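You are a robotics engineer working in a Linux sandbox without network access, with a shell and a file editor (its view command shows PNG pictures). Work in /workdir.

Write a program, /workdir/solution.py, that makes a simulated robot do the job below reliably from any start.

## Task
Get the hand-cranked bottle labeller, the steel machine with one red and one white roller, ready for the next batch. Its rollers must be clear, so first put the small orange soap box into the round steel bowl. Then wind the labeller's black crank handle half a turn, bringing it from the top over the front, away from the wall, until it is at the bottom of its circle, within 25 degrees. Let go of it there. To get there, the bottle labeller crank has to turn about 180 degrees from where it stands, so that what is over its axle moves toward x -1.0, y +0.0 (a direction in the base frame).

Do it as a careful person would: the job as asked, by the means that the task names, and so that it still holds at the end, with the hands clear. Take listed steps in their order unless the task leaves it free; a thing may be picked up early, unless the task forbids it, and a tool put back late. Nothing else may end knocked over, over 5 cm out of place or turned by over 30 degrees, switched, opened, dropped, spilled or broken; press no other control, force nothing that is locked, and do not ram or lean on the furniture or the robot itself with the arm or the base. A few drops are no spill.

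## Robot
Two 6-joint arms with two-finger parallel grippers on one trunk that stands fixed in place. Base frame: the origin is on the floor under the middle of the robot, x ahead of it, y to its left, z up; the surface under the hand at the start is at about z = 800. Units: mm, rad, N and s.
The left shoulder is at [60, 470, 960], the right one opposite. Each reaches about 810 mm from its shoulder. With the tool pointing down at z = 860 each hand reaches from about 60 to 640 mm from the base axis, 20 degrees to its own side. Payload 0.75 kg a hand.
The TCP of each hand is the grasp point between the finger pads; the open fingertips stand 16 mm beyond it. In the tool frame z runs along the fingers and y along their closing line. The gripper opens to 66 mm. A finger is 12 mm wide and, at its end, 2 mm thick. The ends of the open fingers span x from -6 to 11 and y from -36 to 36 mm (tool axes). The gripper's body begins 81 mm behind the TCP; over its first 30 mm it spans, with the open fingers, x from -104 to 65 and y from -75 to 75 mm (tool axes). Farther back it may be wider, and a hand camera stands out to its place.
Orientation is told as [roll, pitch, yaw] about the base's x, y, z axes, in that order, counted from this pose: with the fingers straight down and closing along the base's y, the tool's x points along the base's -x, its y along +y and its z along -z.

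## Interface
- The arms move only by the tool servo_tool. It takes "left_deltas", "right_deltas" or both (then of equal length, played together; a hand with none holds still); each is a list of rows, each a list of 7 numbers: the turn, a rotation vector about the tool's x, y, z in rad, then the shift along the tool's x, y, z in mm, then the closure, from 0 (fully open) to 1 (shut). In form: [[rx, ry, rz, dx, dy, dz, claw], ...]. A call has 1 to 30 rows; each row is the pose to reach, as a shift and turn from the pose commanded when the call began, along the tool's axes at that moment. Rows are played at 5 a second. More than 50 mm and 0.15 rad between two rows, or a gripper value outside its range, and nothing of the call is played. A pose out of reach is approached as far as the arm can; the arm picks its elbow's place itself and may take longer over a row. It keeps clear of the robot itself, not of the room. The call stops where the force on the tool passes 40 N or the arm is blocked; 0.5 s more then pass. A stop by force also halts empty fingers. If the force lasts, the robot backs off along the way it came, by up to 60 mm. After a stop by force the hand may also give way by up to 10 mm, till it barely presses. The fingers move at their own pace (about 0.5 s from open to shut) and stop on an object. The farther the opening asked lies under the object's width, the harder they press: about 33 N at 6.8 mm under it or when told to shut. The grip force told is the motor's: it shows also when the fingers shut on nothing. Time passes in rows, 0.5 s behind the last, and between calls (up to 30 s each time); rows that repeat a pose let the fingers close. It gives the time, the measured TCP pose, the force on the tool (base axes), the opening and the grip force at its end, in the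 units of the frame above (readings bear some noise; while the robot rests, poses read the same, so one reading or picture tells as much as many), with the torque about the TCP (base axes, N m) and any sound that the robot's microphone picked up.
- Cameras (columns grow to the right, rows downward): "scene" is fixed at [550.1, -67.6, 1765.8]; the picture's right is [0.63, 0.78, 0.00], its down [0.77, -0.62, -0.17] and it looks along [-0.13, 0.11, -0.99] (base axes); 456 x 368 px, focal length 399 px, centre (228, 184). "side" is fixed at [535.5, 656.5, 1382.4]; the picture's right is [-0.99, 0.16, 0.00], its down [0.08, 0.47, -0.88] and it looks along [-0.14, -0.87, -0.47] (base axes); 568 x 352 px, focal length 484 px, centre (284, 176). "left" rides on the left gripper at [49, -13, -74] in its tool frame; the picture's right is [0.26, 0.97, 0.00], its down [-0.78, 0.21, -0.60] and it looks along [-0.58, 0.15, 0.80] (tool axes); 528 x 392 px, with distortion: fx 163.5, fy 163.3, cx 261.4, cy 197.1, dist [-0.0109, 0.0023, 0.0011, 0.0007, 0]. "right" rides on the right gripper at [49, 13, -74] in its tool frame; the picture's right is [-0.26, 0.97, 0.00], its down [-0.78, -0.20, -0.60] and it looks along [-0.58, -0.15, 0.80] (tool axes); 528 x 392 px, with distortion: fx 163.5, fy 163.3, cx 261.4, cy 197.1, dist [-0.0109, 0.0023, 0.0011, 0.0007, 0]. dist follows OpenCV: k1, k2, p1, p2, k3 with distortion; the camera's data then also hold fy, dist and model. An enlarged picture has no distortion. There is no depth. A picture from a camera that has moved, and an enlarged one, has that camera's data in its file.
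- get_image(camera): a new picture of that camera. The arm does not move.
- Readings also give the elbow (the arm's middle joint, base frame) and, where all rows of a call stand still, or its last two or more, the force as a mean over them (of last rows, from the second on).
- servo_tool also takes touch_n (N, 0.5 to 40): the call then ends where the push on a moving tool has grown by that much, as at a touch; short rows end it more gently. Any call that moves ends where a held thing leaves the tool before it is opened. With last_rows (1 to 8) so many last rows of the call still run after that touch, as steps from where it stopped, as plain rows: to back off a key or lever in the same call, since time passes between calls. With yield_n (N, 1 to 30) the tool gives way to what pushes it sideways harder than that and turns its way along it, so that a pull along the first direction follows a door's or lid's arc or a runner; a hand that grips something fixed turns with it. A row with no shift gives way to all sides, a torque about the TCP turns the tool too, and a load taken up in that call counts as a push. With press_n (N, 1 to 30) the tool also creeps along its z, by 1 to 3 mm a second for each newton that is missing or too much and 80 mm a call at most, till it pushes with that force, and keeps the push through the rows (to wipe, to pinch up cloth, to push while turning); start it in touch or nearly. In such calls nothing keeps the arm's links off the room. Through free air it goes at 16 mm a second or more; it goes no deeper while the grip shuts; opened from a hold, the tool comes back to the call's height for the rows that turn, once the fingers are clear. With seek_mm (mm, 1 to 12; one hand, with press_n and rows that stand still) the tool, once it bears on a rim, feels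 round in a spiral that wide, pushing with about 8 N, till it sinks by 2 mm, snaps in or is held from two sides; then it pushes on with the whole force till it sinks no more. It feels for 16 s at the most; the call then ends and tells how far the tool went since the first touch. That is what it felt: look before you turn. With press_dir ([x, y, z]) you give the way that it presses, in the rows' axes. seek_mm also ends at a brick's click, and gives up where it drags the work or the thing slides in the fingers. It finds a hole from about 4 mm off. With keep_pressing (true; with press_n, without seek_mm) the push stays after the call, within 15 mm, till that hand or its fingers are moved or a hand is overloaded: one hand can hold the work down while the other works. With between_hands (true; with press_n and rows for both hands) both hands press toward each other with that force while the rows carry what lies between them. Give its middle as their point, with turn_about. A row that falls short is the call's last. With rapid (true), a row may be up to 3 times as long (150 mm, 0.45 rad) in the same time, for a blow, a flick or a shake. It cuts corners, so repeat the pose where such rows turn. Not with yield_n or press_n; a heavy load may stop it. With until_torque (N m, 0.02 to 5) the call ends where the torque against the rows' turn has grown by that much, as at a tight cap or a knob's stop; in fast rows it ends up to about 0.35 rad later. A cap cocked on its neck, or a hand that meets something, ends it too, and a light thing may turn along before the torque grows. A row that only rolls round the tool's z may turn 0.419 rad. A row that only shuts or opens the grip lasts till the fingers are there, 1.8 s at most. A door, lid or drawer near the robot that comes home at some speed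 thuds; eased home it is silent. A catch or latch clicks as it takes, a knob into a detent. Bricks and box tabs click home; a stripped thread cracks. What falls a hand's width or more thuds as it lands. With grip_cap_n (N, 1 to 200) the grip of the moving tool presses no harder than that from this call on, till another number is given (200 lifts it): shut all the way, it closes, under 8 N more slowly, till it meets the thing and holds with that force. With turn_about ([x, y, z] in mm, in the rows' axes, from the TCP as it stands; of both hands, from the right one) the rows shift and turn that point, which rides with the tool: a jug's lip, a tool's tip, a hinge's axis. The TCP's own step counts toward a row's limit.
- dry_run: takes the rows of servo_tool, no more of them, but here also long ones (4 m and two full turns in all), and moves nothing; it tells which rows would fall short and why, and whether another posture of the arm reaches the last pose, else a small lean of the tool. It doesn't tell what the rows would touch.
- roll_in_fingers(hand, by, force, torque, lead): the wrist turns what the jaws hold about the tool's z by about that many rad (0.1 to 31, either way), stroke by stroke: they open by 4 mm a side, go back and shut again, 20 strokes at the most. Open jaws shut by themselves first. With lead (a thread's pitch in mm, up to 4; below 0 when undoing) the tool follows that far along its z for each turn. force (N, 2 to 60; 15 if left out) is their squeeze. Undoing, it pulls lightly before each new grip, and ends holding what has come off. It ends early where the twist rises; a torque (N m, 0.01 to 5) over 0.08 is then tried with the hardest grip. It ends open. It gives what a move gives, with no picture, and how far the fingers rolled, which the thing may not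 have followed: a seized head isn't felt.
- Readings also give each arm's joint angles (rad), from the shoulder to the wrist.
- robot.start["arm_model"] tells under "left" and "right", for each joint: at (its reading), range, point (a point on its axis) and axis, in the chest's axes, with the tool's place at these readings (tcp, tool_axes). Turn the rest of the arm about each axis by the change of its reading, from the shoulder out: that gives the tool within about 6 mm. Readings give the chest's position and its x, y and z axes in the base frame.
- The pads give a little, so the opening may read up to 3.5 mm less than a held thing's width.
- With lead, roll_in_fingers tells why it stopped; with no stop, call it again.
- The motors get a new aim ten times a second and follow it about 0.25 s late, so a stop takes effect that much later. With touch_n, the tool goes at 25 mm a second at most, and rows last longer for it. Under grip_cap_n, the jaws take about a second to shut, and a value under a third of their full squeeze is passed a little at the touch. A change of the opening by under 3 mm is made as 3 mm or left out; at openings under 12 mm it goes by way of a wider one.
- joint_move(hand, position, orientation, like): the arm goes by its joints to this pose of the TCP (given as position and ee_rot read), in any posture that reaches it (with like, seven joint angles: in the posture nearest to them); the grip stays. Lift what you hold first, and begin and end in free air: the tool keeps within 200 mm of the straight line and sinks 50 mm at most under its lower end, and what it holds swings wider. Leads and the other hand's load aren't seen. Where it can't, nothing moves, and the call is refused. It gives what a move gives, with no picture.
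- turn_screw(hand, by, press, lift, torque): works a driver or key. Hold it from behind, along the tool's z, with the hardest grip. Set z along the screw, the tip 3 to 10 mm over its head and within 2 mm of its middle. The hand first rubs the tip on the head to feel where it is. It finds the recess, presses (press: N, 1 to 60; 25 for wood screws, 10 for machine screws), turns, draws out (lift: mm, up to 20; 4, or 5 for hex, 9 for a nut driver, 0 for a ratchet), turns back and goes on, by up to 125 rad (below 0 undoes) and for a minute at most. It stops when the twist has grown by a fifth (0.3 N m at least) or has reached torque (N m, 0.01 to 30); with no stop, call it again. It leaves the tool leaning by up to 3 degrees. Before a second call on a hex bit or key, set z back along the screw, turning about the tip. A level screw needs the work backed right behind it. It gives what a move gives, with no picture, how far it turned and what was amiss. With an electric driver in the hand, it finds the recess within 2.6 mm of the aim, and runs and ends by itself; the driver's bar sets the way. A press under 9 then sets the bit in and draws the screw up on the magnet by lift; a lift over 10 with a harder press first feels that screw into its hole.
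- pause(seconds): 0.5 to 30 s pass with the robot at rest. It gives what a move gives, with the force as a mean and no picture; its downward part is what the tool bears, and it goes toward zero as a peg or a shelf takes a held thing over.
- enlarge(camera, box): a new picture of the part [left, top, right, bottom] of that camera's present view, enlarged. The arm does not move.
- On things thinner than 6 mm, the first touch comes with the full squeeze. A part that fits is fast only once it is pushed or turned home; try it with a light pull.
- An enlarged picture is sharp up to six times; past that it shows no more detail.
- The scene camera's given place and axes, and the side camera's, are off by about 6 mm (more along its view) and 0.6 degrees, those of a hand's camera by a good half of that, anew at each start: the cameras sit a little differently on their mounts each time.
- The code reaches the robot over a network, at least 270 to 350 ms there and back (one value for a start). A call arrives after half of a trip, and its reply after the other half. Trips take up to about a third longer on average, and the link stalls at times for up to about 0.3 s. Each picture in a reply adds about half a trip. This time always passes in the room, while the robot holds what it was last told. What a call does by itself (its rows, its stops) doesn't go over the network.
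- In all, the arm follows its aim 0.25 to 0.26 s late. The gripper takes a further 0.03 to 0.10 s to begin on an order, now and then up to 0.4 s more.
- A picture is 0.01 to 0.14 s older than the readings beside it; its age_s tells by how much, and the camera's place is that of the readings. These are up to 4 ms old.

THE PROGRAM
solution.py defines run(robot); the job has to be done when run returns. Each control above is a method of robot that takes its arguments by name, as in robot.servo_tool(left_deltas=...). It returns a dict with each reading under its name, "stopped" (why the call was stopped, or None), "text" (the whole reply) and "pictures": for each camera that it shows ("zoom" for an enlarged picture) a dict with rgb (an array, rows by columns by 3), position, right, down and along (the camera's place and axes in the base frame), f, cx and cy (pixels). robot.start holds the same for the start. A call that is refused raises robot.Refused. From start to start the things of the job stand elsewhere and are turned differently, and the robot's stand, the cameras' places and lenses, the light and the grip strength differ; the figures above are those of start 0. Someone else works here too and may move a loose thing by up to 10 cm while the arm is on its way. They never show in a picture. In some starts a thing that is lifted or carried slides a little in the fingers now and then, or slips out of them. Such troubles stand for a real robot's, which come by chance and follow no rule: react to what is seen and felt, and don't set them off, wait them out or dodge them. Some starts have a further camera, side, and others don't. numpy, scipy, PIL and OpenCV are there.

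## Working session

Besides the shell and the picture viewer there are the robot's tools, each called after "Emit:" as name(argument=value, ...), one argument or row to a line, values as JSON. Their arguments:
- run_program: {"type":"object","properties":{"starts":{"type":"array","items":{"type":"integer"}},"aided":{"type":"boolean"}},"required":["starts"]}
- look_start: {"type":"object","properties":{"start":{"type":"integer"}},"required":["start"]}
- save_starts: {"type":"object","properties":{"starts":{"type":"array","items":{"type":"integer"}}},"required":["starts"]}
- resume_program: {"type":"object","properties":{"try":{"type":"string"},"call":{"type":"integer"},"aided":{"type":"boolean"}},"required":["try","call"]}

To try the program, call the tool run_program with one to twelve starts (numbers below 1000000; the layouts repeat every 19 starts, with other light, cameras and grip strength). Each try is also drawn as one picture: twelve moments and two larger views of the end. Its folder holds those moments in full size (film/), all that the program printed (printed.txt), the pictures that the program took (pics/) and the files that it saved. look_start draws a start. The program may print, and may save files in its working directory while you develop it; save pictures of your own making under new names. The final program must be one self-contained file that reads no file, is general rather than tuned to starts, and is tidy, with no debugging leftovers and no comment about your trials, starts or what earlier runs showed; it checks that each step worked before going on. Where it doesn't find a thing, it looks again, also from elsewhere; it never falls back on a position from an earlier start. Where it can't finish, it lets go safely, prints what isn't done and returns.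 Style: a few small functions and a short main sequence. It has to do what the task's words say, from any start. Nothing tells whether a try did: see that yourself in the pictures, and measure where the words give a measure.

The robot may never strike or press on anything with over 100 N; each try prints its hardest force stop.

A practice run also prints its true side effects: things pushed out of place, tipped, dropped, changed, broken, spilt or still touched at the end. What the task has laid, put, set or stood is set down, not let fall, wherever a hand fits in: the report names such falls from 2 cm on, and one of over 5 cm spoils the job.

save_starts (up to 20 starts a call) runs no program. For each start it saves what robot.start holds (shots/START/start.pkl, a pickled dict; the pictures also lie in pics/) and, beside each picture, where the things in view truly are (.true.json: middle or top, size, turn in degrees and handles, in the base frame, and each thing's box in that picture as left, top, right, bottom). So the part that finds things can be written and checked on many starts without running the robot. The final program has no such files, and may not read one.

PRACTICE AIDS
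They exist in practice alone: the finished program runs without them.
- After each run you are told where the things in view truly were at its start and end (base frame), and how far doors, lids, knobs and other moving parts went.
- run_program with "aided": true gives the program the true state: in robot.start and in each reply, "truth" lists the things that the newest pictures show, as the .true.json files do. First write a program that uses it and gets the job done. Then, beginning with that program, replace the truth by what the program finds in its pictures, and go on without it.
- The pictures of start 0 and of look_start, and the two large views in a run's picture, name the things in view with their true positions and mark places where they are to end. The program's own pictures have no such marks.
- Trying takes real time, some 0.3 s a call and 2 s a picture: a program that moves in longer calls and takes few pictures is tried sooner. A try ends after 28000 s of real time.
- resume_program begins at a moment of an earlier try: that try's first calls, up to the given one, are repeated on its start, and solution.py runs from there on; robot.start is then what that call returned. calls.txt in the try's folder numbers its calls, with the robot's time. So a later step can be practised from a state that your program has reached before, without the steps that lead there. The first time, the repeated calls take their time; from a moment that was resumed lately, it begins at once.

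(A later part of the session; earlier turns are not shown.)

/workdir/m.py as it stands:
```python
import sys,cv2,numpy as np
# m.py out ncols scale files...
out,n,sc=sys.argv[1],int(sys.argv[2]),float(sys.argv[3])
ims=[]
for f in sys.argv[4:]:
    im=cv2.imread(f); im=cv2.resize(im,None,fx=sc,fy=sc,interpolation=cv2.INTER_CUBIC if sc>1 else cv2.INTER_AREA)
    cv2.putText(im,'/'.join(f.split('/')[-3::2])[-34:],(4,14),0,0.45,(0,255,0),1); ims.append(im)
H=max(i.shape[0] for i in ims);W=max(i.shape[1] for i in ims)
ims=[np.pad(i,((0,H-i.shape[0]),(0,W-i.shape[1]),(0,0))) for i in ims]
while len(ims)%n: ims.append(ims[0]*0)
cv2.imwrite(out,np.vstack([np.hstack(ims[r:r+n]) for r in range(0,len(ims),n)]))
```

Emit:
run_program(
  starts=[2,4,6,7,8,9,12,14,15,16,17,18],
  aided=true,
)

```text
start 2: the program ran to its end; ended at 35 s after 25 calls; force stops 0; side effects: none; picture: runs/007_start2/film.png
truly, at the start (base frame, mm): picked soap box middle [678.0, -80.0, 917.0], turned 180.0 degrees; steel wash bowl middle [498.0, -24.0, 838.0], turned -176.0 degrees; bottle labeller crank middle [698.0, -51.0, 886.0], turned to 0.0 degrees (shut 0.0, open 360.0); unstamped soap bar middle [467.0, -210.0, 812.0], turned -90.0 degrees; unstamped soap bar middle [467.0, -295.0, 812.0], turned -90.0 degrees; unstamped soap bar middle [467.0, -380.0, 812.0], turned -90.0 degrees; bottle labeller idle roller middle [658.0, -80.0, 875.0], turned to 9.6 degrees (shut 0.0, open 360.0)
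truly, at the end (base frame, mm): picked soap box middle [517.0, -7.0, 839.0], turned -131.0 degrees; steel wash bowl middle [498.0, -24.0, 838.0], turned -176.0 degrees; bottle labeller crank middle [698.0, -51.0, 886.0], turned to -0.0 degrees (shut 0.0, open 360.0); unstamped soap bar middle [467.0, -295.0, 812.0], turned -90.0 degrees; unstamped soap bar middle [467.0, -210.0, 812.0], turned -90.0 degrees; unstamped soap bar middle [467.0, -380.0, 812.0], turned -90.0 degrees; coaster blank middle [467.0, -520.0, 803.0], turned -90.0 degrees; soap stamping press handle middle [731.0, -300.0, 973.0], turned to -0.0 degrees (shut 0.0, open 40.0)
truly, parts that move: bottle labeller crank turns from 0 (shut) to 360 (open) degrees: 0 at the start, 0 to 0 on the way, -0 at the end; bottle labeller idle roller turns from 0 (shut) to 360 (open) degrees: 9.6 at the start, 9.6 to 9.7 on the way, 9.7 at the end; soap stamping press handle turns from 0 (shut) to 40 (open) degrees: -0 at the start, -0 to -0 on the way, -0 at the end; coaster heat press handle turns from 0 (shut) to 40 (open) degrees: -0 at the start, -0 to -0 on the way, -0 at the end; room light switch rocker turns from -7 (shut) to 7 (open) degrees: 7 at the start, 7 to 7 on the way, 7 at the end
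start 0.0 w 66.0 box [678, -80, 917] 180.0 2 bowl [498, -24] 
box_pre 4.7 w 66.0 box [678, -80, 917] 180.0 2 bowl [498, -24] 
box_shut 11.6 w 32.0 box [678, -81, 918] -178.0 2 bowl [498, -24] 
lift 14.2 w 32.0 box [674, -81, 961] -179.0 1 bowl [498, -24] 
over 18.5 w 31.8 box [511, -12, 934] -132.0 22 bowl [498, -24] 
down 25.7 w 31.6 box [516, -6, 842] -132.0 4 bowl [498, -24] 
up 30.8 w 59.5 box [517, -7, 839] -131.0 0 bowl [498, -24]

start 4: the program ran to its end; ended at 42 s after 27 calls; force stops 0; side effects: none; picture: runs/007_start4/film.png
truly, at the start (base frame, mm): picked soap box middle [678.0, -80.0, 917.0], turned 180.0 degrees; steel wash bowl middle [426.0, -50.0, 838.0], turned 9.0 degrees; bottle labeller crank middle [698.0, -51.0, 886.0], turned to 0.0 degrees (shut 0.0, open 360.0); unstamped soap bar middle [360.0, -255.0, 812.0], turned -90.0 degrees; unstamped soap bar middle [360.0, -340.0, 812.0], turned -90.0 degrees; unstamped soap bar middle [360.0, -425.0, 812.0], turned -90.0 degrees; bottle labeller idle roller middle [658.0, -80.0, 875.0], turned to 9.6 degrees (shut 0.0, open 360.0); soap stamping press handle middle [731.0, -300.0, 973.0], turned to -0.0 degrees (shut 0.0, open 40.0)
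truly, at the end (base frame, mm): picked soap box middle [442.0, -41.0, 839.0], turned -131.0 degrees; steel wash bowl middle [426.0, -50.0, 838.0], turned 8.0 degrees; bottle labeller crank middle [698.0, -51.0, 886.0], turned to -0.0 degrees (shut 0.0, open 360.0); unstamped soap bar middle [360.0, -255.0, 812.0], turned -90.0 degrees; unstamped soap bar middle [360.0, -340.0, 812.0], turned -90.0 degrees; unstamped soap bar middle [360.0, -425.0, 812.0], turned -90.0 degrees; coaster blank middle [360.0, -565.0, 803.0], turned -90.0 degrees; soap stamping press handle middle [731.0, -300.0, 973.0], turned to -0.0 degrees (shut 0.0, open 40.0)
truly, parts that move: bottle labeller crank turns from 0 (shut) to 360 (open) degrees: 0 at the start, 0 to 0 on the way, -0 at the end; bottle labeller idle roller turns from 0 (shut) to 360 (open) degrees: 9.6 at the start, 9.6 to 19.5 on the way, 19.5 at the end; soap stamping press handle turns from 0 (shut) to 40 (open) degrees: -0 at the start, -0 to -0 on the way, -0 at the end; coaster heat press handle turns from 0 (shut) to 40 (open) degrees: -0 at the start, -0 to -0 on the way, -0 at the end
start 0.0 w 66.1 box [678, -80, 917] 180.0 2 bowl [426, -50] 
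box_pre 4.8 w 66.1 box [678, -80, 917] 180.0 2 bowl [426, -50] 
box_shut 15.0 w 32.3 box [677, -86, 918] -175.0 2 bowl [426, -50] 
lift 17.9 w 32.3 box [673, -87, 943] -175.0 1 bowl [426, -50] 
over 23.3 w 32.3 box [436, -41, 939] -126.0 20 bowl [426, -50] 
down 31.3 w 31.5 box [443, -40, 845] -131.0 8 bowl [426, -50] 
up 37.4 w 59.7 box [442, -41, 839] -131.0 0 bowl [426, -50]

start 6: the program ran to its end; ended at 37 s after 27 calls; force stops 0; side effects: none; picture: runs/007_start6/film.png
truly, at the start (base frame, mm): picked soap box middle [678.0, -80.0, 917.0], turned 180.0 degrees; steel wash bowl middle [466.0, -44.0, 838.0], turned 81.0 degrees; bottle labeller crank middle [698.0, -51.0, 886.0], turned to 0.0 degrees (shut 0.0, open 360.0); unstamped soap bar middle [360.0, -257.0, 812.0], turned -90.0 degrees; unstamped soap bar middle [360.0, -342.0, 812.0], turned -90.0 degrees; unstamped soap bar middle [360.0, -427.0, 812.0], turned -90.0 degrees; bottle labeller idle roller middle [658.0, -80.0, 875.0], turned to 9.6 degrees (shut 0.0, open 360.0)
truly, at the end (base frame, mm): picked soap box middle [482.0, -31.0, 839.0], turned -135.0 degrees; steel wash bowl middle [466.0, -44.0, 838.0], turned 81.0 degrees; bottle labeller crank middle [698.0, -51.0, 886.0], turned to -0.0 degrees (shut 0.0, open 360.0); unstamped soap bar middle [360.0, -257.0, 812.0], turned -90.0 degrees; unstamped soap bar middle [360.0, -342.0, 812.0], turned -90.0 degrees; unstamped soap bar middle [360.0, -427.0, 812.0], turned -90.0 degrees; coaster blank middle [360.0, -567.0, 803.0], turned -90.0 degrees
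truly, parts that move: bottle labeller crank turns from 0 (shut) to 360 (open) degrees: 0 at the start, 0 to 0 on the way, -0 at the end; bottle labeller idle roller turns from 0 (shut) to 360 (open) degrees: 9.6 at the start, 9.6 to 17.6 on the way, 17.4 at the end; soap stamping press handle turns from 0 (shut) to 40 (open) degrees: -0 at the start, -0 to -0 on the way, -0 at the end; coaster heat press handle turns from 0 (shut) to 40 (open) degrees: -0 at the start, -0 to -0 on the way, -0 at the end
start 0.0 w 66.1 box [678, -80, 917] 180.0 2 bowl [466, -44] 
box_pre 4.6 w 66.1 box [678, -80, 917] 180.0 2 bowl [466, -44] 
box_shut 13.2 w 31.9 box [678, -90, 918] 179.0 4 bowl [466, -44] 
lift 15.8 w 31.6 box [673, -91, 939] 180.0 1 bowl [466, -44] 
over 20.5 w 31.6 box [479, -30, 945] -134.0 17 bowl [466, -44] 
down 27.6 w 31.6 box [485, -30, 848] -137.0 13 bowl [466, -44] 
up 32.7 w 59.7 box [482, -31, 839] -135.0 0 bowl [466, -44]

start 7: the program ran to its end; ended at 41 s after 27 calls; force stops 0; side effects: none; picture: runs/007_start7/film.png
truly, at the start (base frame, mm): picked soap box middle [678.0, -80.0, 917.0], turned -180.0 degrees; steel wash bowl middle [406.0, -26.0, 838.0], turned 172.0 degrees; bottle labeller crank middle [698.0, -51.0, 886.0], turned to 0.0 degrees (shut 0.0, open 360.0); unstamped soap bar middle [303.0, -210.0, 812.0], turned -90.0 degrees; unstamped soap bar middle [303.0, -295.0, 812.0], turned -90.0 degrees; unstamped soap bar middle [303.0, -380.0, 812.0], turned -90.0 degrees; bottle labeller idle roller middle [658.0, -80.0, 875.0], turned to 9.6 degrees (shut 0.0, open 360.0)
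truly, at the end (base frame, mm): picked soap box middle [423.0, -16.0, 839.0], turned -130.0 degrees; steel wash bowl middle [406.0, -26.0, 838.0], turned 172.0 degrees; bottle labeller crank middle [698.0, -51.0, 886.0], turned to 0.0 degrees (shut 0.0, open 360.0); unstamped soap bar middle [303.0, -295.0, 812.0], turned -90.0 degrees; unstamped soap bar middle [303.0, -210.0, 812.0], turned -90.0 degrees; unstamped soap bar middle [303.0, -380.0, 812.0], turned -90.0 degrees; coaster blank middle [303.0, -520.0, 803.0], turned -90.0 degrees; soap stamping press handle middle [731.0, -300.0, 973.0], turned to -0.0 degrees (shut 0.0, open 40.0); coaster blank middle [303.0, -630.0, 803.0], turned -90.0 degrees
truly, parts that move: bottle labeller crank turns from 0 (shut) to 360 (open) degrees: 0 at the start, 0 to 0 on the way, 0 at the end; bottle labeller idle roller turns from 0 (shut) to 360 (open) degrees: 9.6 at the start, 9.6 to 17 on the way, 17 at the end; soap stamping press handle turns from 0 (shut) to 40 (open) degrees: -0 at the start, -0 to -0 on the way, -0 at the end; coaster heat press handle turns from 0 (shut) to 40 (open) degrees: -0 at the start, -0 to -0 on the way, -0 at the end
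start 0.0 w 65.9 box [678, -80, 917] -180.0 2 bowl [406, -26] 
box_pre 5.3 w 65.9 box [678, -80, 917] -180.0 2 bowl [406, -26] 
box_shut 15.4 w 32.5 box [678, -89, 918] -177.0 2 bowl [406, -26] 
lift 18.2 w 32.5 box [673, -92, 942] -177.0 1 bowl [406, -26] 
over 23.8 w 32.3 box [416, -14, 945] -125.0 17 bowl [406, -26] 
down 31.7 w 31.7 box [425, -15, 846] -131.0 10 bowl [406, -26] 
up 36.8 w 59.7 box [423, -16, 839] -130.0 0 bowl [406, -26]

start 8: the program ran to its end; ended at 43 s after 30 calls; force stops 0; side effects: none; picture: runs/007_start8/film.png
truly, at the start (base frame, mm): picked soap box middle [678.0, -80.0, 917.0], turned 180.0 degrees; steel wash bowl middle [405.0, 17.0, 838.0], turned 176.0 degrees; bottle labeller crank middle [698.0, -51.0, 886.0], turned to 0.0 degrees (shut 0.0, open 360.0); unstamped soap bar middle [426.0, -210.0, 812.0], turned -90.0 degrees; unstamped soap bar middle [426.0, -295.0, 812.0], turned -90.0 degrees; unstamped soap bar middle [426.0, -380.0, 812.0], turned -90.0 degrees; bottle labeller idle roller middle [658.0, -80.0, 875.0], turned to 9.6 degrees (shut 0.0, open 360.0)
truly, at the end (base frame, mm): picked soap box middle [425.0, 28.0, 839.0], turned -120.0 degrees; steel wash bowl middle [405.0, 17.0, 838.0], turned 176.0 degrees; bottle labeller crank middle [698.0, -51.0, 886.0], turned to -0.1 degrees (shut 0.0, open 360.0); unstamped soap bar middle [426.0, -295.0, 812.0], turned -90.0 degrees; unstamped soap bar middle [426.0, -210.0, 812.0], turned -90.0 degrees; unstamped soap bar middle [426.0, -380.0, 812.0], turned -90.0 degrees; coaster blank middle [426.0, -520.0, 803.0], turned -90.0 degrees; bottle labeller idle roller middle [658.0, -80.0, 875.0], turned to -99.8 degrees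 (shut 0.0, open 360.0); soap stamping press handle middle [731.0, -300.0, 973.0], turned to -0.0 degrees (shut 0.0, open 40.0)
truly, parts that move: bottle labeller crank turns from 0 (shut) to 360 (open) degrees: 0 at the start, -0.1 to 0 on the way, -0.1 at the end; bottle labeller idle roller turns from 0 (shut) to 360 (open) degrees: 9.6 at the start, -100.4 to 9.6 on the way, -99.8 at the end; soap stamping press handle turns from 0 (shut) to 40 (open) degrees: -0 at the start, -0 to -0 on the way, -0 at the end; coaster heat press handle turns from 0 (shut) to 40 (open) degrees: -0 at the start, -0 to -0 on the way, -0 at the end
start 0.0 w 65.9 box [678, -80, 917] 180.0 2 bowl [405, 17] 
box_pre 5.1 w 65.9 box [678, -80, 917] 180.0 2 bowl [405, 17] 
box_shut 14.1 w 32.7 box [687, -97, 918] -176.0 2 bowl [405, 17] 
lift 16.7 w 32.4 box [682, -95, 952] -175.0 1 bowl [405, 17] 
over 24.0 w 32.4 box [420, 27, 943] -118.0 19 bowl [405, 17] 
down 33.1 w 32.1 box [428, 29, 850] -121.0 15 bowl [405, 17] 
up 38.3 w 59.1 box [425, 28, 839] -120.0 0 bowl [405, 17]

start 9: the program ran to its end; ended at 41 s after 28 calls; force stops 0; side effects: none; picture: runs/007_start9/film.png
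truly, at the start (base frame, mm): picked soap box middle [678.0, -80.0, 917.0], turned 180.0 degrees; steel wash bowl middle [464.0, 19.0, 838.0], turned 168.0 degrees; bottle labeller crank middle [698.0, -51.0, 886.0], turned to 0.0 degrees (shut 0.0, open 360.0); unstamped soap bar middle [453.0, -210.0, 812.0], turned -90.0 degrees; unstamped soap bar middle [453.0, -295.0, 812.0], turned -90.0 degrees; unstamped soap bar middle [453.0, -380.0, 812.0], turned -90.0 degrees; bottle labeller idle roller middle [658.0, -80.0, 875.0], turned to 9.6 degrees (shut 0.0, open 360.0)
truly, at the end (base frame, mm): picked soap box middle [479.0, 42.0, 839.0], turned -129.0 degrees; steel wash bowl middle [464.0, 19.0, 838.0], turned 168.0 degrees; bottle labeller crank middle [698.0, -51.0, 886.0], turned to 0.0 degrees (shut 0.0, open 360.0); unstamped soap bar middle [453.0, -295.0, 812.0], turned -90.0 degrees; unstamped soap bar middle [453.0, -210.0, 812.0], turned -90.0 degrees; unstamped soap bar middle [453.0, -380.0, 812.0], turned -90.0 degrees; coaster blank middle [453.0, -520.0, 803.0], turned -90.0 degrees; soap stamping press handle middle [731.0, -300.0, 973.0], turned to -0.0 degrees (shut 0.0, open 40.0)
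truly, parts that move: bottle labeller crank turns from 0 (shut) to 360 (open) degrees: 0 at the start, 0 to 0 on the way, 0 at the end; bottle labeller idle roller turns from 0 (shut) to 360 (open) degrees: 9.6 at the start, 9.6 to 17.9 on the way, 17 at the end; soap stamping press handle turns from 0 (shut) to 40 (open) degrees: -0 at the start, -0 to -0 on the way, -0 at the end; coaster heat press handle turns from 0 (shut) to 40 (open) degrees: -0 at the start, -0 to -0 on the way, -0 at the end; room light switch rocker turns from -7 (shut) to 7 (open) degrees: 7 at the start, 7 to 7 on the way, 7 at the end
start 0.0 w 65.9 box [678, -80, 917] 180.0 2 bowl [464, 19] 
box_pre 4.9 w 65.9 box [678, -80, 917] 180.0 2 bowl [464, 19] 
box_shut 14.9 w 31.5 box [678, -72, 918] 179.0 3 bowl [464, 19] 
lift 17.7 w 31.5 box [674, -77, 959] 178.0 2 bowl [464, 19] 
over 24.1 w 31.5 box [475, 35, 929] -131.0 24 bowl [464, 19] 
down 31.5 w 31.6 box [478, 43, 840] -129.0 3 bowl [464, 19] 
up 36.5 w 59.5 box [479, 42, 839] -129.0 0 bowl [464, 19]

start 12: the program ran to its end; ended at 36 s after 25 calls; force stops 0; side effects: none; picture: runs/007_start12/film.png
truly, at the start (base frame, mm): picked soap box middle [628.0, -30.0, 917.0], turned 180.0 degrees; steel wash bowl middle [414.0, -34.0, 838.0], turned 30.0 degrees; bottle labeller crank middle [648.0, -1.0, 886.0], turned to 0.0 degrees (shut 0.0, open 360.0); unstamped soap bar middle [310.0, -207.0, 812.0], turned -90.0 degrees; unstamped soap bar middle [310.0, -292.0, 812.0], turned -90.0 degrees; unstamped soap bar middle [310.0, -377.0, 812.0], turned -90.0 degrees; bottle labeller idle roller middle [608.0, -30.0, 875.0], turned to 9.6 degrees (shut 0.0, open 360.0); soap stamping press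 handle middle [681.0, -250.0, 973.0], turned to -0.0 degrees (shut 0.0, open 40.0)
truly, at the end (base frame, mm): picked soap box middle [432.0, -10.0, 839.0], turned -132.0 degrees; steel wash bowl middle [414.0, -34.0, 838.0], turned 30.0 degrees; bottle labeller crank middle [648.0, -1.0, 886.0], turned to -0.0 degrees (shut 0.0, open 360.0); unstamped soap bar middle [310.0, -292.0, 812.0], turned -90.0 degrees; unstamped soap bar middle [310.0, -207.0, 812.0], turned -90.0 degrees; unstamped soap bar middle [310.0, -377.0, 812.0], turned -90.0 degrees; coaster blank middle [310.0, -517.0, 803.0], turned -90.0 degrees; soap stamping press handle middle [681.0, -250.0, 973.0], turned to -0.0 degrees (shut 0.0, open 40.0); bottle labeller idle roller middle [608.0, -30.0, 875.0], turned to 11.8 degrees (shut 0.0, open 360.0); coaster blank middle [310.0, -627.0, 803.0], turned -90.0 degrees; coaster heat press handle middle [692.0, -460.0, 959.0], turned to -0.0 degrees (shut 0.0, open 40.0)
truly, parts that move: bottle labeller crank turns from 0 (shut) to 360 (open) degrees: 0 at the start, 0 to 0 on the way, -0 at the end; bottle labeller idle roller turns from 0 (shut) to 360 (open) degrees: 9.6 at the start, 9.6 to 11.8 on the way, 11.8 at the end; soap stamping press handle turns from 0 (shut) to 40 (open) degrees: -0 at the start, -0 to -0 on the way, -0 at the end; coaster heat press handle turns from 0 (shut) to 40 (open) degrees: -0 at the start, -0 to -0 on the way, -0 at the end; room light switch rocker turns from -7 (shut) to 7 (open) degrees: 7 at the start, 7 to 7 on the way, 7 at the end
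start 0.0 w 66.0 box [628, -30, 917] 180.0 2 bowl [414, -34] 
box_pre 4.6 w 66.0 box [628, -30, 917] 180.0 2 bowl [414, -34] 
box_shut 11.8 w 31.9 box [628, -29, 918] 178.0 2 bowl [414, -34] 
lift 14.6 w 31.9 box [626, -29, 952] 178.0 1 bowl [414, -34] 
over 19.3 w 31.6 box [425, -16, 937] -130.0 24 bowl [414, -34] 
down 26.4 w 31.6 box [433, -9, 842] -132.0 4 bowl [414, -34] 
up 31.4 w 59.5 box [432, -10, 839] -132.0 0 bowl [414, -34]

start 14: the program ran to its end; ended at 39 s after 27 calls; force stops 0; side effects: none; picture: runs/007_start14/film.png
truly, at the start (base frame, mm): picked soap box middle [678.0, -80.0, 917.0], turned 180.0 degrees; steel wash bowl middle [385.0, -24.0, 838.0], turned -83.0 degrees; bottle labeller crank middle [698.0, -51.0, 886.0], turned to 0.0 degrees (shut 0.0, open 360.0); unstamped soap bar middle [360.0, -256.0, 812.0], turned -90.0 degrees; unstamped soap bar middle [360.0, -341.0, 812.0], turned -90.0 degrees; bottle labeller idle roller middle [658.0, -80.0, 875.0], turned to 9.6 degrees (shut 0.0, open 360.0); unstamped soap bar middle [360.0, -426.0, 812.0], turned -90.0 degrees
truly, at the end (base frame, mm): picked soap box middle [398.0, -12.0, 839.0], turned -128.0 degrees; steel wash bowl middle [385.0, -24.0, 838.0], turned -83.0 degrees; bottle labeller crank middle [698.0, -51.0, 886.0], turned to -0.0 degrees (shut 0.0, open 360.0); unstamped soap bar middle [360.0, -256.0, 812.0], turned -90.0 degrees; unstamped soap bar middle [360.0, -341.0, 812.0], turned -90.0 degrees; unstamped soap bar middle [360.0, -426.0, 812.0], turned -90.0 degrees; coaster blank middle [360.0, -566.0, 803.0], turned -90.0 degrees; soap stamping press handle middle [731.0, -300.0, 973.0], turned to -0.0 degrees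 (shut 0.0, open 40.0)
truly, parts that move: bottle labeller crank turns from 0 (shut) to 360 (open) degrees: 0 at the start, 0 to 0 on the way, -0 at the end; bottle labeller idle roller turns from 0 (shut) to 360 (open) degrees: 9.6 at the start, 9.6 to 16.9 on the way, 16.8 at the end; soap stamping press handle turns from 0 (shut) to 40 (open) degrees: -0 at the start, -0 to -0 on the way, -0 at the end; coaster heat press handle turns from 0 (shut) to 40 (open) degrees: -0 at the start, -0 to -0 on the way, -0 at the end; room light switch rocker turns from -7 (shut) to 7 (open) degrees: 7 at the start, 7 to 7 on the way, 7 at the end
start 0.0 w 66.0 box [678, -80, 917] 180.0 2 bowl [385, -24] 
box_pre 4.8 w 66.0 box [678, -80, 917] 180.0 2 bowl [385, -24] 
box_shut 13.6 w 32.0 box [677, -82, 917] -178.0 2 bowl [385, -24] 
lift 16.3 w 32.0 box [674, -84, 948] -179.0 1 bowl [385, -24] 
over 22.2 w 31.6 box [393, -12, 937] -124.0 21 bowl [385, -24] 
down 29.3 w 31.6 box [399, -10, 845] -128.0 8 bowl [385, -24] 
up 34.6 w 59.5 box [398, -12, 839] -128.0 0 bowl [385, -24]

start 15: the program ran to its end; ended at 39 s after 28 calls; force stops 0; side effects: none; picture: runs/007_start15/film.png
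truly, at the start (base frame, mm): picked soap box middle [678.0, -80.0, 917.0], turned 180.0 degrees; steel wash bowl middle [487.0, 20.0, 838.0], turned -179.0 degrees; bottle labeller crank middle [698.0, -51.0, 886.0], turned to 0.0 degrees (shut 0.0, open 360.0); unstamped soap bar middle [423.0, -210.0, 812.0], turned -90.0 degrees; unstamped soap bar middle [423.0, -295.0, 812.0], turned -90.0 degrees; unstamped soap bar middle [423.0, -380.0, 812.0], turned -90.0 degrees; bottle labeller idle roller middle [658.0, -80.0, 875.0], turned to 9.6 degrees (shut 0.0, open 360.0); soap stamping press handle middle [731.0, -300.0, 973.0], turned to -0.0 degrees (shut 0.0, open 40.0)
truly, at the end (base frame, mm): picked soap box middle [502.0, 24.0, 839.0], turned -128.0 degrees; steel wash bowl middle [487.0, 20.0, 838.0], turned -179.0 degrees; bottle labeller crank middle [698.0, -51.0, 886.0], turned to -0.0 degrees (shut 0.0, open 360.0); unstamped soap bar middle [423.0, -295.0, 812.0], turned -90.0 degrees; unstamped soap bar middle [423.0, -210.0, 812.0], turned -90.0 degrees; unstamped soap bar middle [423.0, -380.0, 812.0], turned -90.0 degrees; coaster blank middle [423.0, -520.0, 803.0], turned -90.0 degrees; bottle labeller idle roller middle [658.0, -80.0, 875.0], turned to 18.4 degrees (shut 0.0, open 360.0); soap stamping press handle middle [731.0, -300.0, 973.0], turned to -0.0 degrees (shut 0.0, open 40.0)
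truly, parts that move: bottle labeller crank turns from 0 (shut) to 360 (open) degrees: 0 at the start, 0 to 0 on the way, -0 at the end; bottle labeller idle roller turns from 0 (shut) to 360 (open) degrees: 9.6 at the start, 9.6 to 18.7 on the way, 18.4 at the end; soap stamping press handle turns from 0 (shut) to 40 (open) degrees: -0 at the start, -0 to -0 on the way, -0 at the end; coaster heat press handle turns from 0 (shut) to 40 (open) degrees: -0 at the start, -0 to -0 on the way, -0 at the end
start 0.0 w 66.1 box [678, -80, 917] 180.0 2 bowl [487, 20] 
box_pre 4.8 w 66.1 box [678, -80, 917] 180.0 2 bowl [487, 20] 
box_shut 12.3 w 32.5 box [679, -91, 918] -175.0 3 bowl [487, 20] 
lift 15.0 w 32.5 box [673, -93, 954] -174.0 1 bowl [487, 20] 
over 22.0 w 32.5 box [500, 25, 944] -123.0 20 bowl [487, 20] 
down 29.4 w 31.4 box [503, 26, 845] -128.0 8 bowl [487, 20] 
up 34.5 w 59.4 box [502, 24, 839] -128.0 0 bowl [487, 20]

start 16: the program ran to its end; ended at 42 s after 29 calls; force stops 1, the hardest at 40 N; side effects: none; picture: runs/007_start16/film.png
truly, at the start (base frame, mm): picked soap box middle [678.0, -80.0, 917.0], turned -180.0 degrees; steel wash bowl middle [410.0, -3.0, 838.0], turned -84.0 degrees; bottle labeller crank middle [698.0, -51.0, 886.0], turned to 0.0 degrees (shut 0.0, open 360.0); unstamped soap bar middle [360.0, -153.0, 812.0], turned -90.0 degrees; unstamped soap bar middle [360.0, -238.0, 812.0], turned -90.0 degrees; unstamped soap bar middle [360.0, -323.0, 812.0], turned -90.0 degrees; bottle labeller idle roller middle [658.0, -80.0, 875.0], turned to 9.6 degrees (shut 0.0, open 360.0)
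truly, at the end (base frame, mm): picked soap box middle [426.0, 20.0, 839.0], turned -128.0 degrees; steel wash bowl middle [410.0, -3.0, 838.0], turned -84.0 degrees; bottle labeller crank middle [698.0, -51.0, 886.0], turned to -0.2 degrees (shut 0.0, open 360.0); unstamped soap bar middle [360.0, -238.0, 812.0], turned -90.0 degrees; unstamped soap bar middle [360.0, -323.0, 812.0], turned -90.0 degrees; unstamped soap bar middle [360.0, -153.0, 812.0], turned -90.0 degrees; coaster blank middle [360.0, -463.0, 803.0], turned -90.0 degrees; coaster blank middle [360.0, -573.0, 803.0], turned -90.0 degrees; soap stamping press handle middle [731.0, -300.0, 973.0], turned to -0.0 degrees (shut 0.0, open 40.0)
truly, parts that move: bottle labeller crank turns from 0 (shut) to 360 (open) degrees: 0 at the start, -0.2 to 0 on the way, -0.2 at the end; bottle labeller idle roller turns from 0 (shut) to 360 (open) degrees: 9.6 at the start, 9.6 to 256.9 on the way, 256.9 at the end; soap stamping press handle turns from 0 (shut) to 40 (open) degrees: -0 at the start, -0 to -0 on the way, -0 at the end; coaster heat press handle turns from 0 (shut) to 40 (open) degrees: -0 at the start, -0 to -0 on the way, -0 at the end; room light switch rocker turns from -7 (shut) to 7 (open) degrees: 7 at the start, 7 to 7 on the way, 7 at the end
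start 0.0 w 66.0 box [678, -80, 917] -180.0 2 bowl [410, -3] 
box_pre 5.8 w 66.0 box [678, -80, 917] -180.0 2 bowl [410, -3] 
box_shut 14.8 w 31.7 box [678, -77, 918] 178.0 2 bowl [410, -3] 
lift 17.4 w 31.7 box [675, -79, 956] 179.0 2 bowl [410, -3] 
over 24.0 w 31.7 box [421, 16, 937] -128.0 16 bowl [410, -3] 
down 31.2 w 31.7 box [427, 21, 842] -128.0 4 bowl [410, -3] 
up 37.5 w 59.4 box [426, 20, 839] -128.0 0 bowl [410, -3]

start 17: the program ran to its end; ended at 41 s after 27 calls; force stops 0; side effects: none; picture: runs/007_start17/film.png
truly, at the start (base frame, mm): picked soap box middle [678.0, -80.0, 917.0], turned -180.0 degrees; steel wash bowl middle [389.0, 7.0, 838.0], turned 2.0 degrees; bottle labeller crank middle [698.0, -51.0, 886.0], turned to 0.0 degrees (shut 0.0, open 360.0); unstamped soap bar middle [360.0, -143.0, 812.0], turned -90.0 degrees; unstamped soap bar middle [360.0, -228.0, 812.0], turned -90.0 degrees; unstamped soap bar middle [360.0, -313.0, 812.0], turned -90.0 degrees; bottle labeller idle roller middle [658.0, -80.0, 875.0], turned to 9.6 degrees (shut 0.0, open 360.0)
truly, at the end (base frame, mm): picked soap box middle [403.0, 42.0, 839.0], turned -120.0 degrees; steel wash bowl middle [389.0, 7.0, 838.0], turned 2.0 degrees; bottle labeller crank middle [698.0, -51.0, 886.0], turned to -0.0 degrees (shut 0.0, open 360.0); unstamped soap bar middle [360.0, -313.0, 812.0], turned -90.0 degrees; unstamped soap bar middle [360.0, -228.0, 812.0], turned -90.0 degrees; unstamped soap bar middle [360.0, -143.0, 812.0], turned -90.0 degrees; coaster blank middle [360.0, -453.0, 803.0], turned -90.0 degrees; coaster blank middle [360.0, -563.0, 803.0], turned -90.0 degrees; soap stamping press handle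 middle [731.0, -300.0, 973.0], turned to -0.0 degrees (shut 0.0, open 40.0); bottle labeller idle roller middle [658.0, -80.0, 875.0], turned to 17.1 degrees (shut 0.0, open 360.0)
truly, parts that move: bottle labeller crank turns from 0 (shut) to 360 (open) degrees: 0 at the start, 0 to 0 on the way, -0 at the end; bottle labeller idle roller turns from 0 (shut) to 360 (open) degrees: 9.6 at the start, 9.6 to 17.1 on the way, 17.1 at the end; soap stamping press handle turns from 0 (shut) to 40 (open) degrees: -0 at the start, -0 to -0 on the way, -0 at the end
start 0.0 w 66.1 box [678, -80, 917] -180.0 2 bowl [389, 7] 
box_pre 5.0 w 66.1 box [678, -80, 917] -180.0 2 bowl [389, 7] 
box_shut 14.6 w 31.7 box [678, -67, 918] -177.0 3 bowl [389, 7] 
lift 17.5 w 31.7 box [674, -69, 951] -177.0 3 bowl [389, 7] 
over 23.7 w 31.5 box [396, 29, 930] -123.0 25 bowl [389, 7] 
down 31.2 w 31.5 box [401, 43, 840] -120.0 4 bowl [389, 7] 
up 36.5 w 59.6 box [403, 42, 839] -120.0 0 bowl [389, 7]

start 18: the program ran to its end; ended at 38 s after 26 calls; force stops 0; side effects: none; picture: runs/007_start18/film.png
truly, at the start (base frame, mm): picked soap box middle [678.0, -80.0, 917.0], turned 180.0 degrees; steel wash bowl middle [482.0, -72.0, 838.0], turned 28.0 degrees; bottle labeller crank middle [698.0, -51.0, 886.0], turned to 0.0 degrees (shut 0.0, open 360.0); unstamped soap bar middle [360.0, -245.0, 812.0], turned -90.0 degrees; unstamped soap bar middle [360.0, -330.0, 812.0], turned -90.0 degrees; unstamped soap bar middle [360.0, -415.0, 812.0], turned -90.0 degrees; bottle labeller idle roller middle [658.0, -80.0, 875.0], turned to 9.6 degrees (shut 0.0, open 360.0)
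truly, at the end (base frame, mm): picked soap box middle [502.0, -51.0, 839.0], turned -137.0 degrees; steel wash bowl middle [482.0, -72.0, 838.0], turned 28.0 degrees; bottle labeller crank middle [698.0, -51.0, 886.0], turned to -0.0 degrees (shut 0.0, open 360.0); unstamped soap bar middle [360.0, -245.0, 812.0], turned -90.0 degrees; unstamped soap bar middle [360.0, -330.0, 812.0], turned -90.0 degrees; unstamped soap bar middle [360.0, -415.0, 812.0], turned -90.0 degrees; coaster blank middle [360.0, -555.0, 803.0], turned -90.0 degrees; soap stamping press handle middle [731.0, -300.0, 973.0], turned to -0.0 degrees (shut 0.0, open 40.0)
truly, parts that move: bottle labeller crank turns from 0 (shut) to 360 (open) degrees: 0 at the start, 0 to 0 on the way, -0 at the end; bottle labeller idle roller turns from 0 (shut) to 360 (open) degrees: 9.6 at the start, 9.6 to 17 on the way, 17 at the end; soap stamping press handle turns from 0 (shut) to 40 (open) degrees: -0 at the start, -0 to -0 on the way, -0 at the end; coaster heat press handle turns from 0 (shut) to 40 (open) degrees: -0 at the start, -0 to -0 on the way, -0 at the end
start 0.0 w 66.0 box [678, -80, 917] 180.0 2 bowl [482, -72] 
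box_pre 4.8 w 66.0 box [678, -80, 917] 180.0 2 bowl [482, -72] 
box_shut 13.2 w 31.9 box [678, -78, 917] 178.0 2 bowl [482, -72] 
lift 15.9 w 31.9 box [674, -81, 939] 178.0 1 bowl [482, -72] 
over 21.1 w 31.5 box [495, -53, 938] -137.0 20 bowl [482, -72] 
down 28.2 w 31.9 box [504, -50, 845] -137.0 8 bowl [482, -72] 
up 33.8 w 59.4 box [502, -51, 839] -137.0 0 bowl [482, -72]
```

```bash
cd /workdir && python m.py v/a.png 5 0.72 $(for i in $(seq 19 38); do echo shots/$i/pics/000_scene.png; done)
```

```text
(no output)
```

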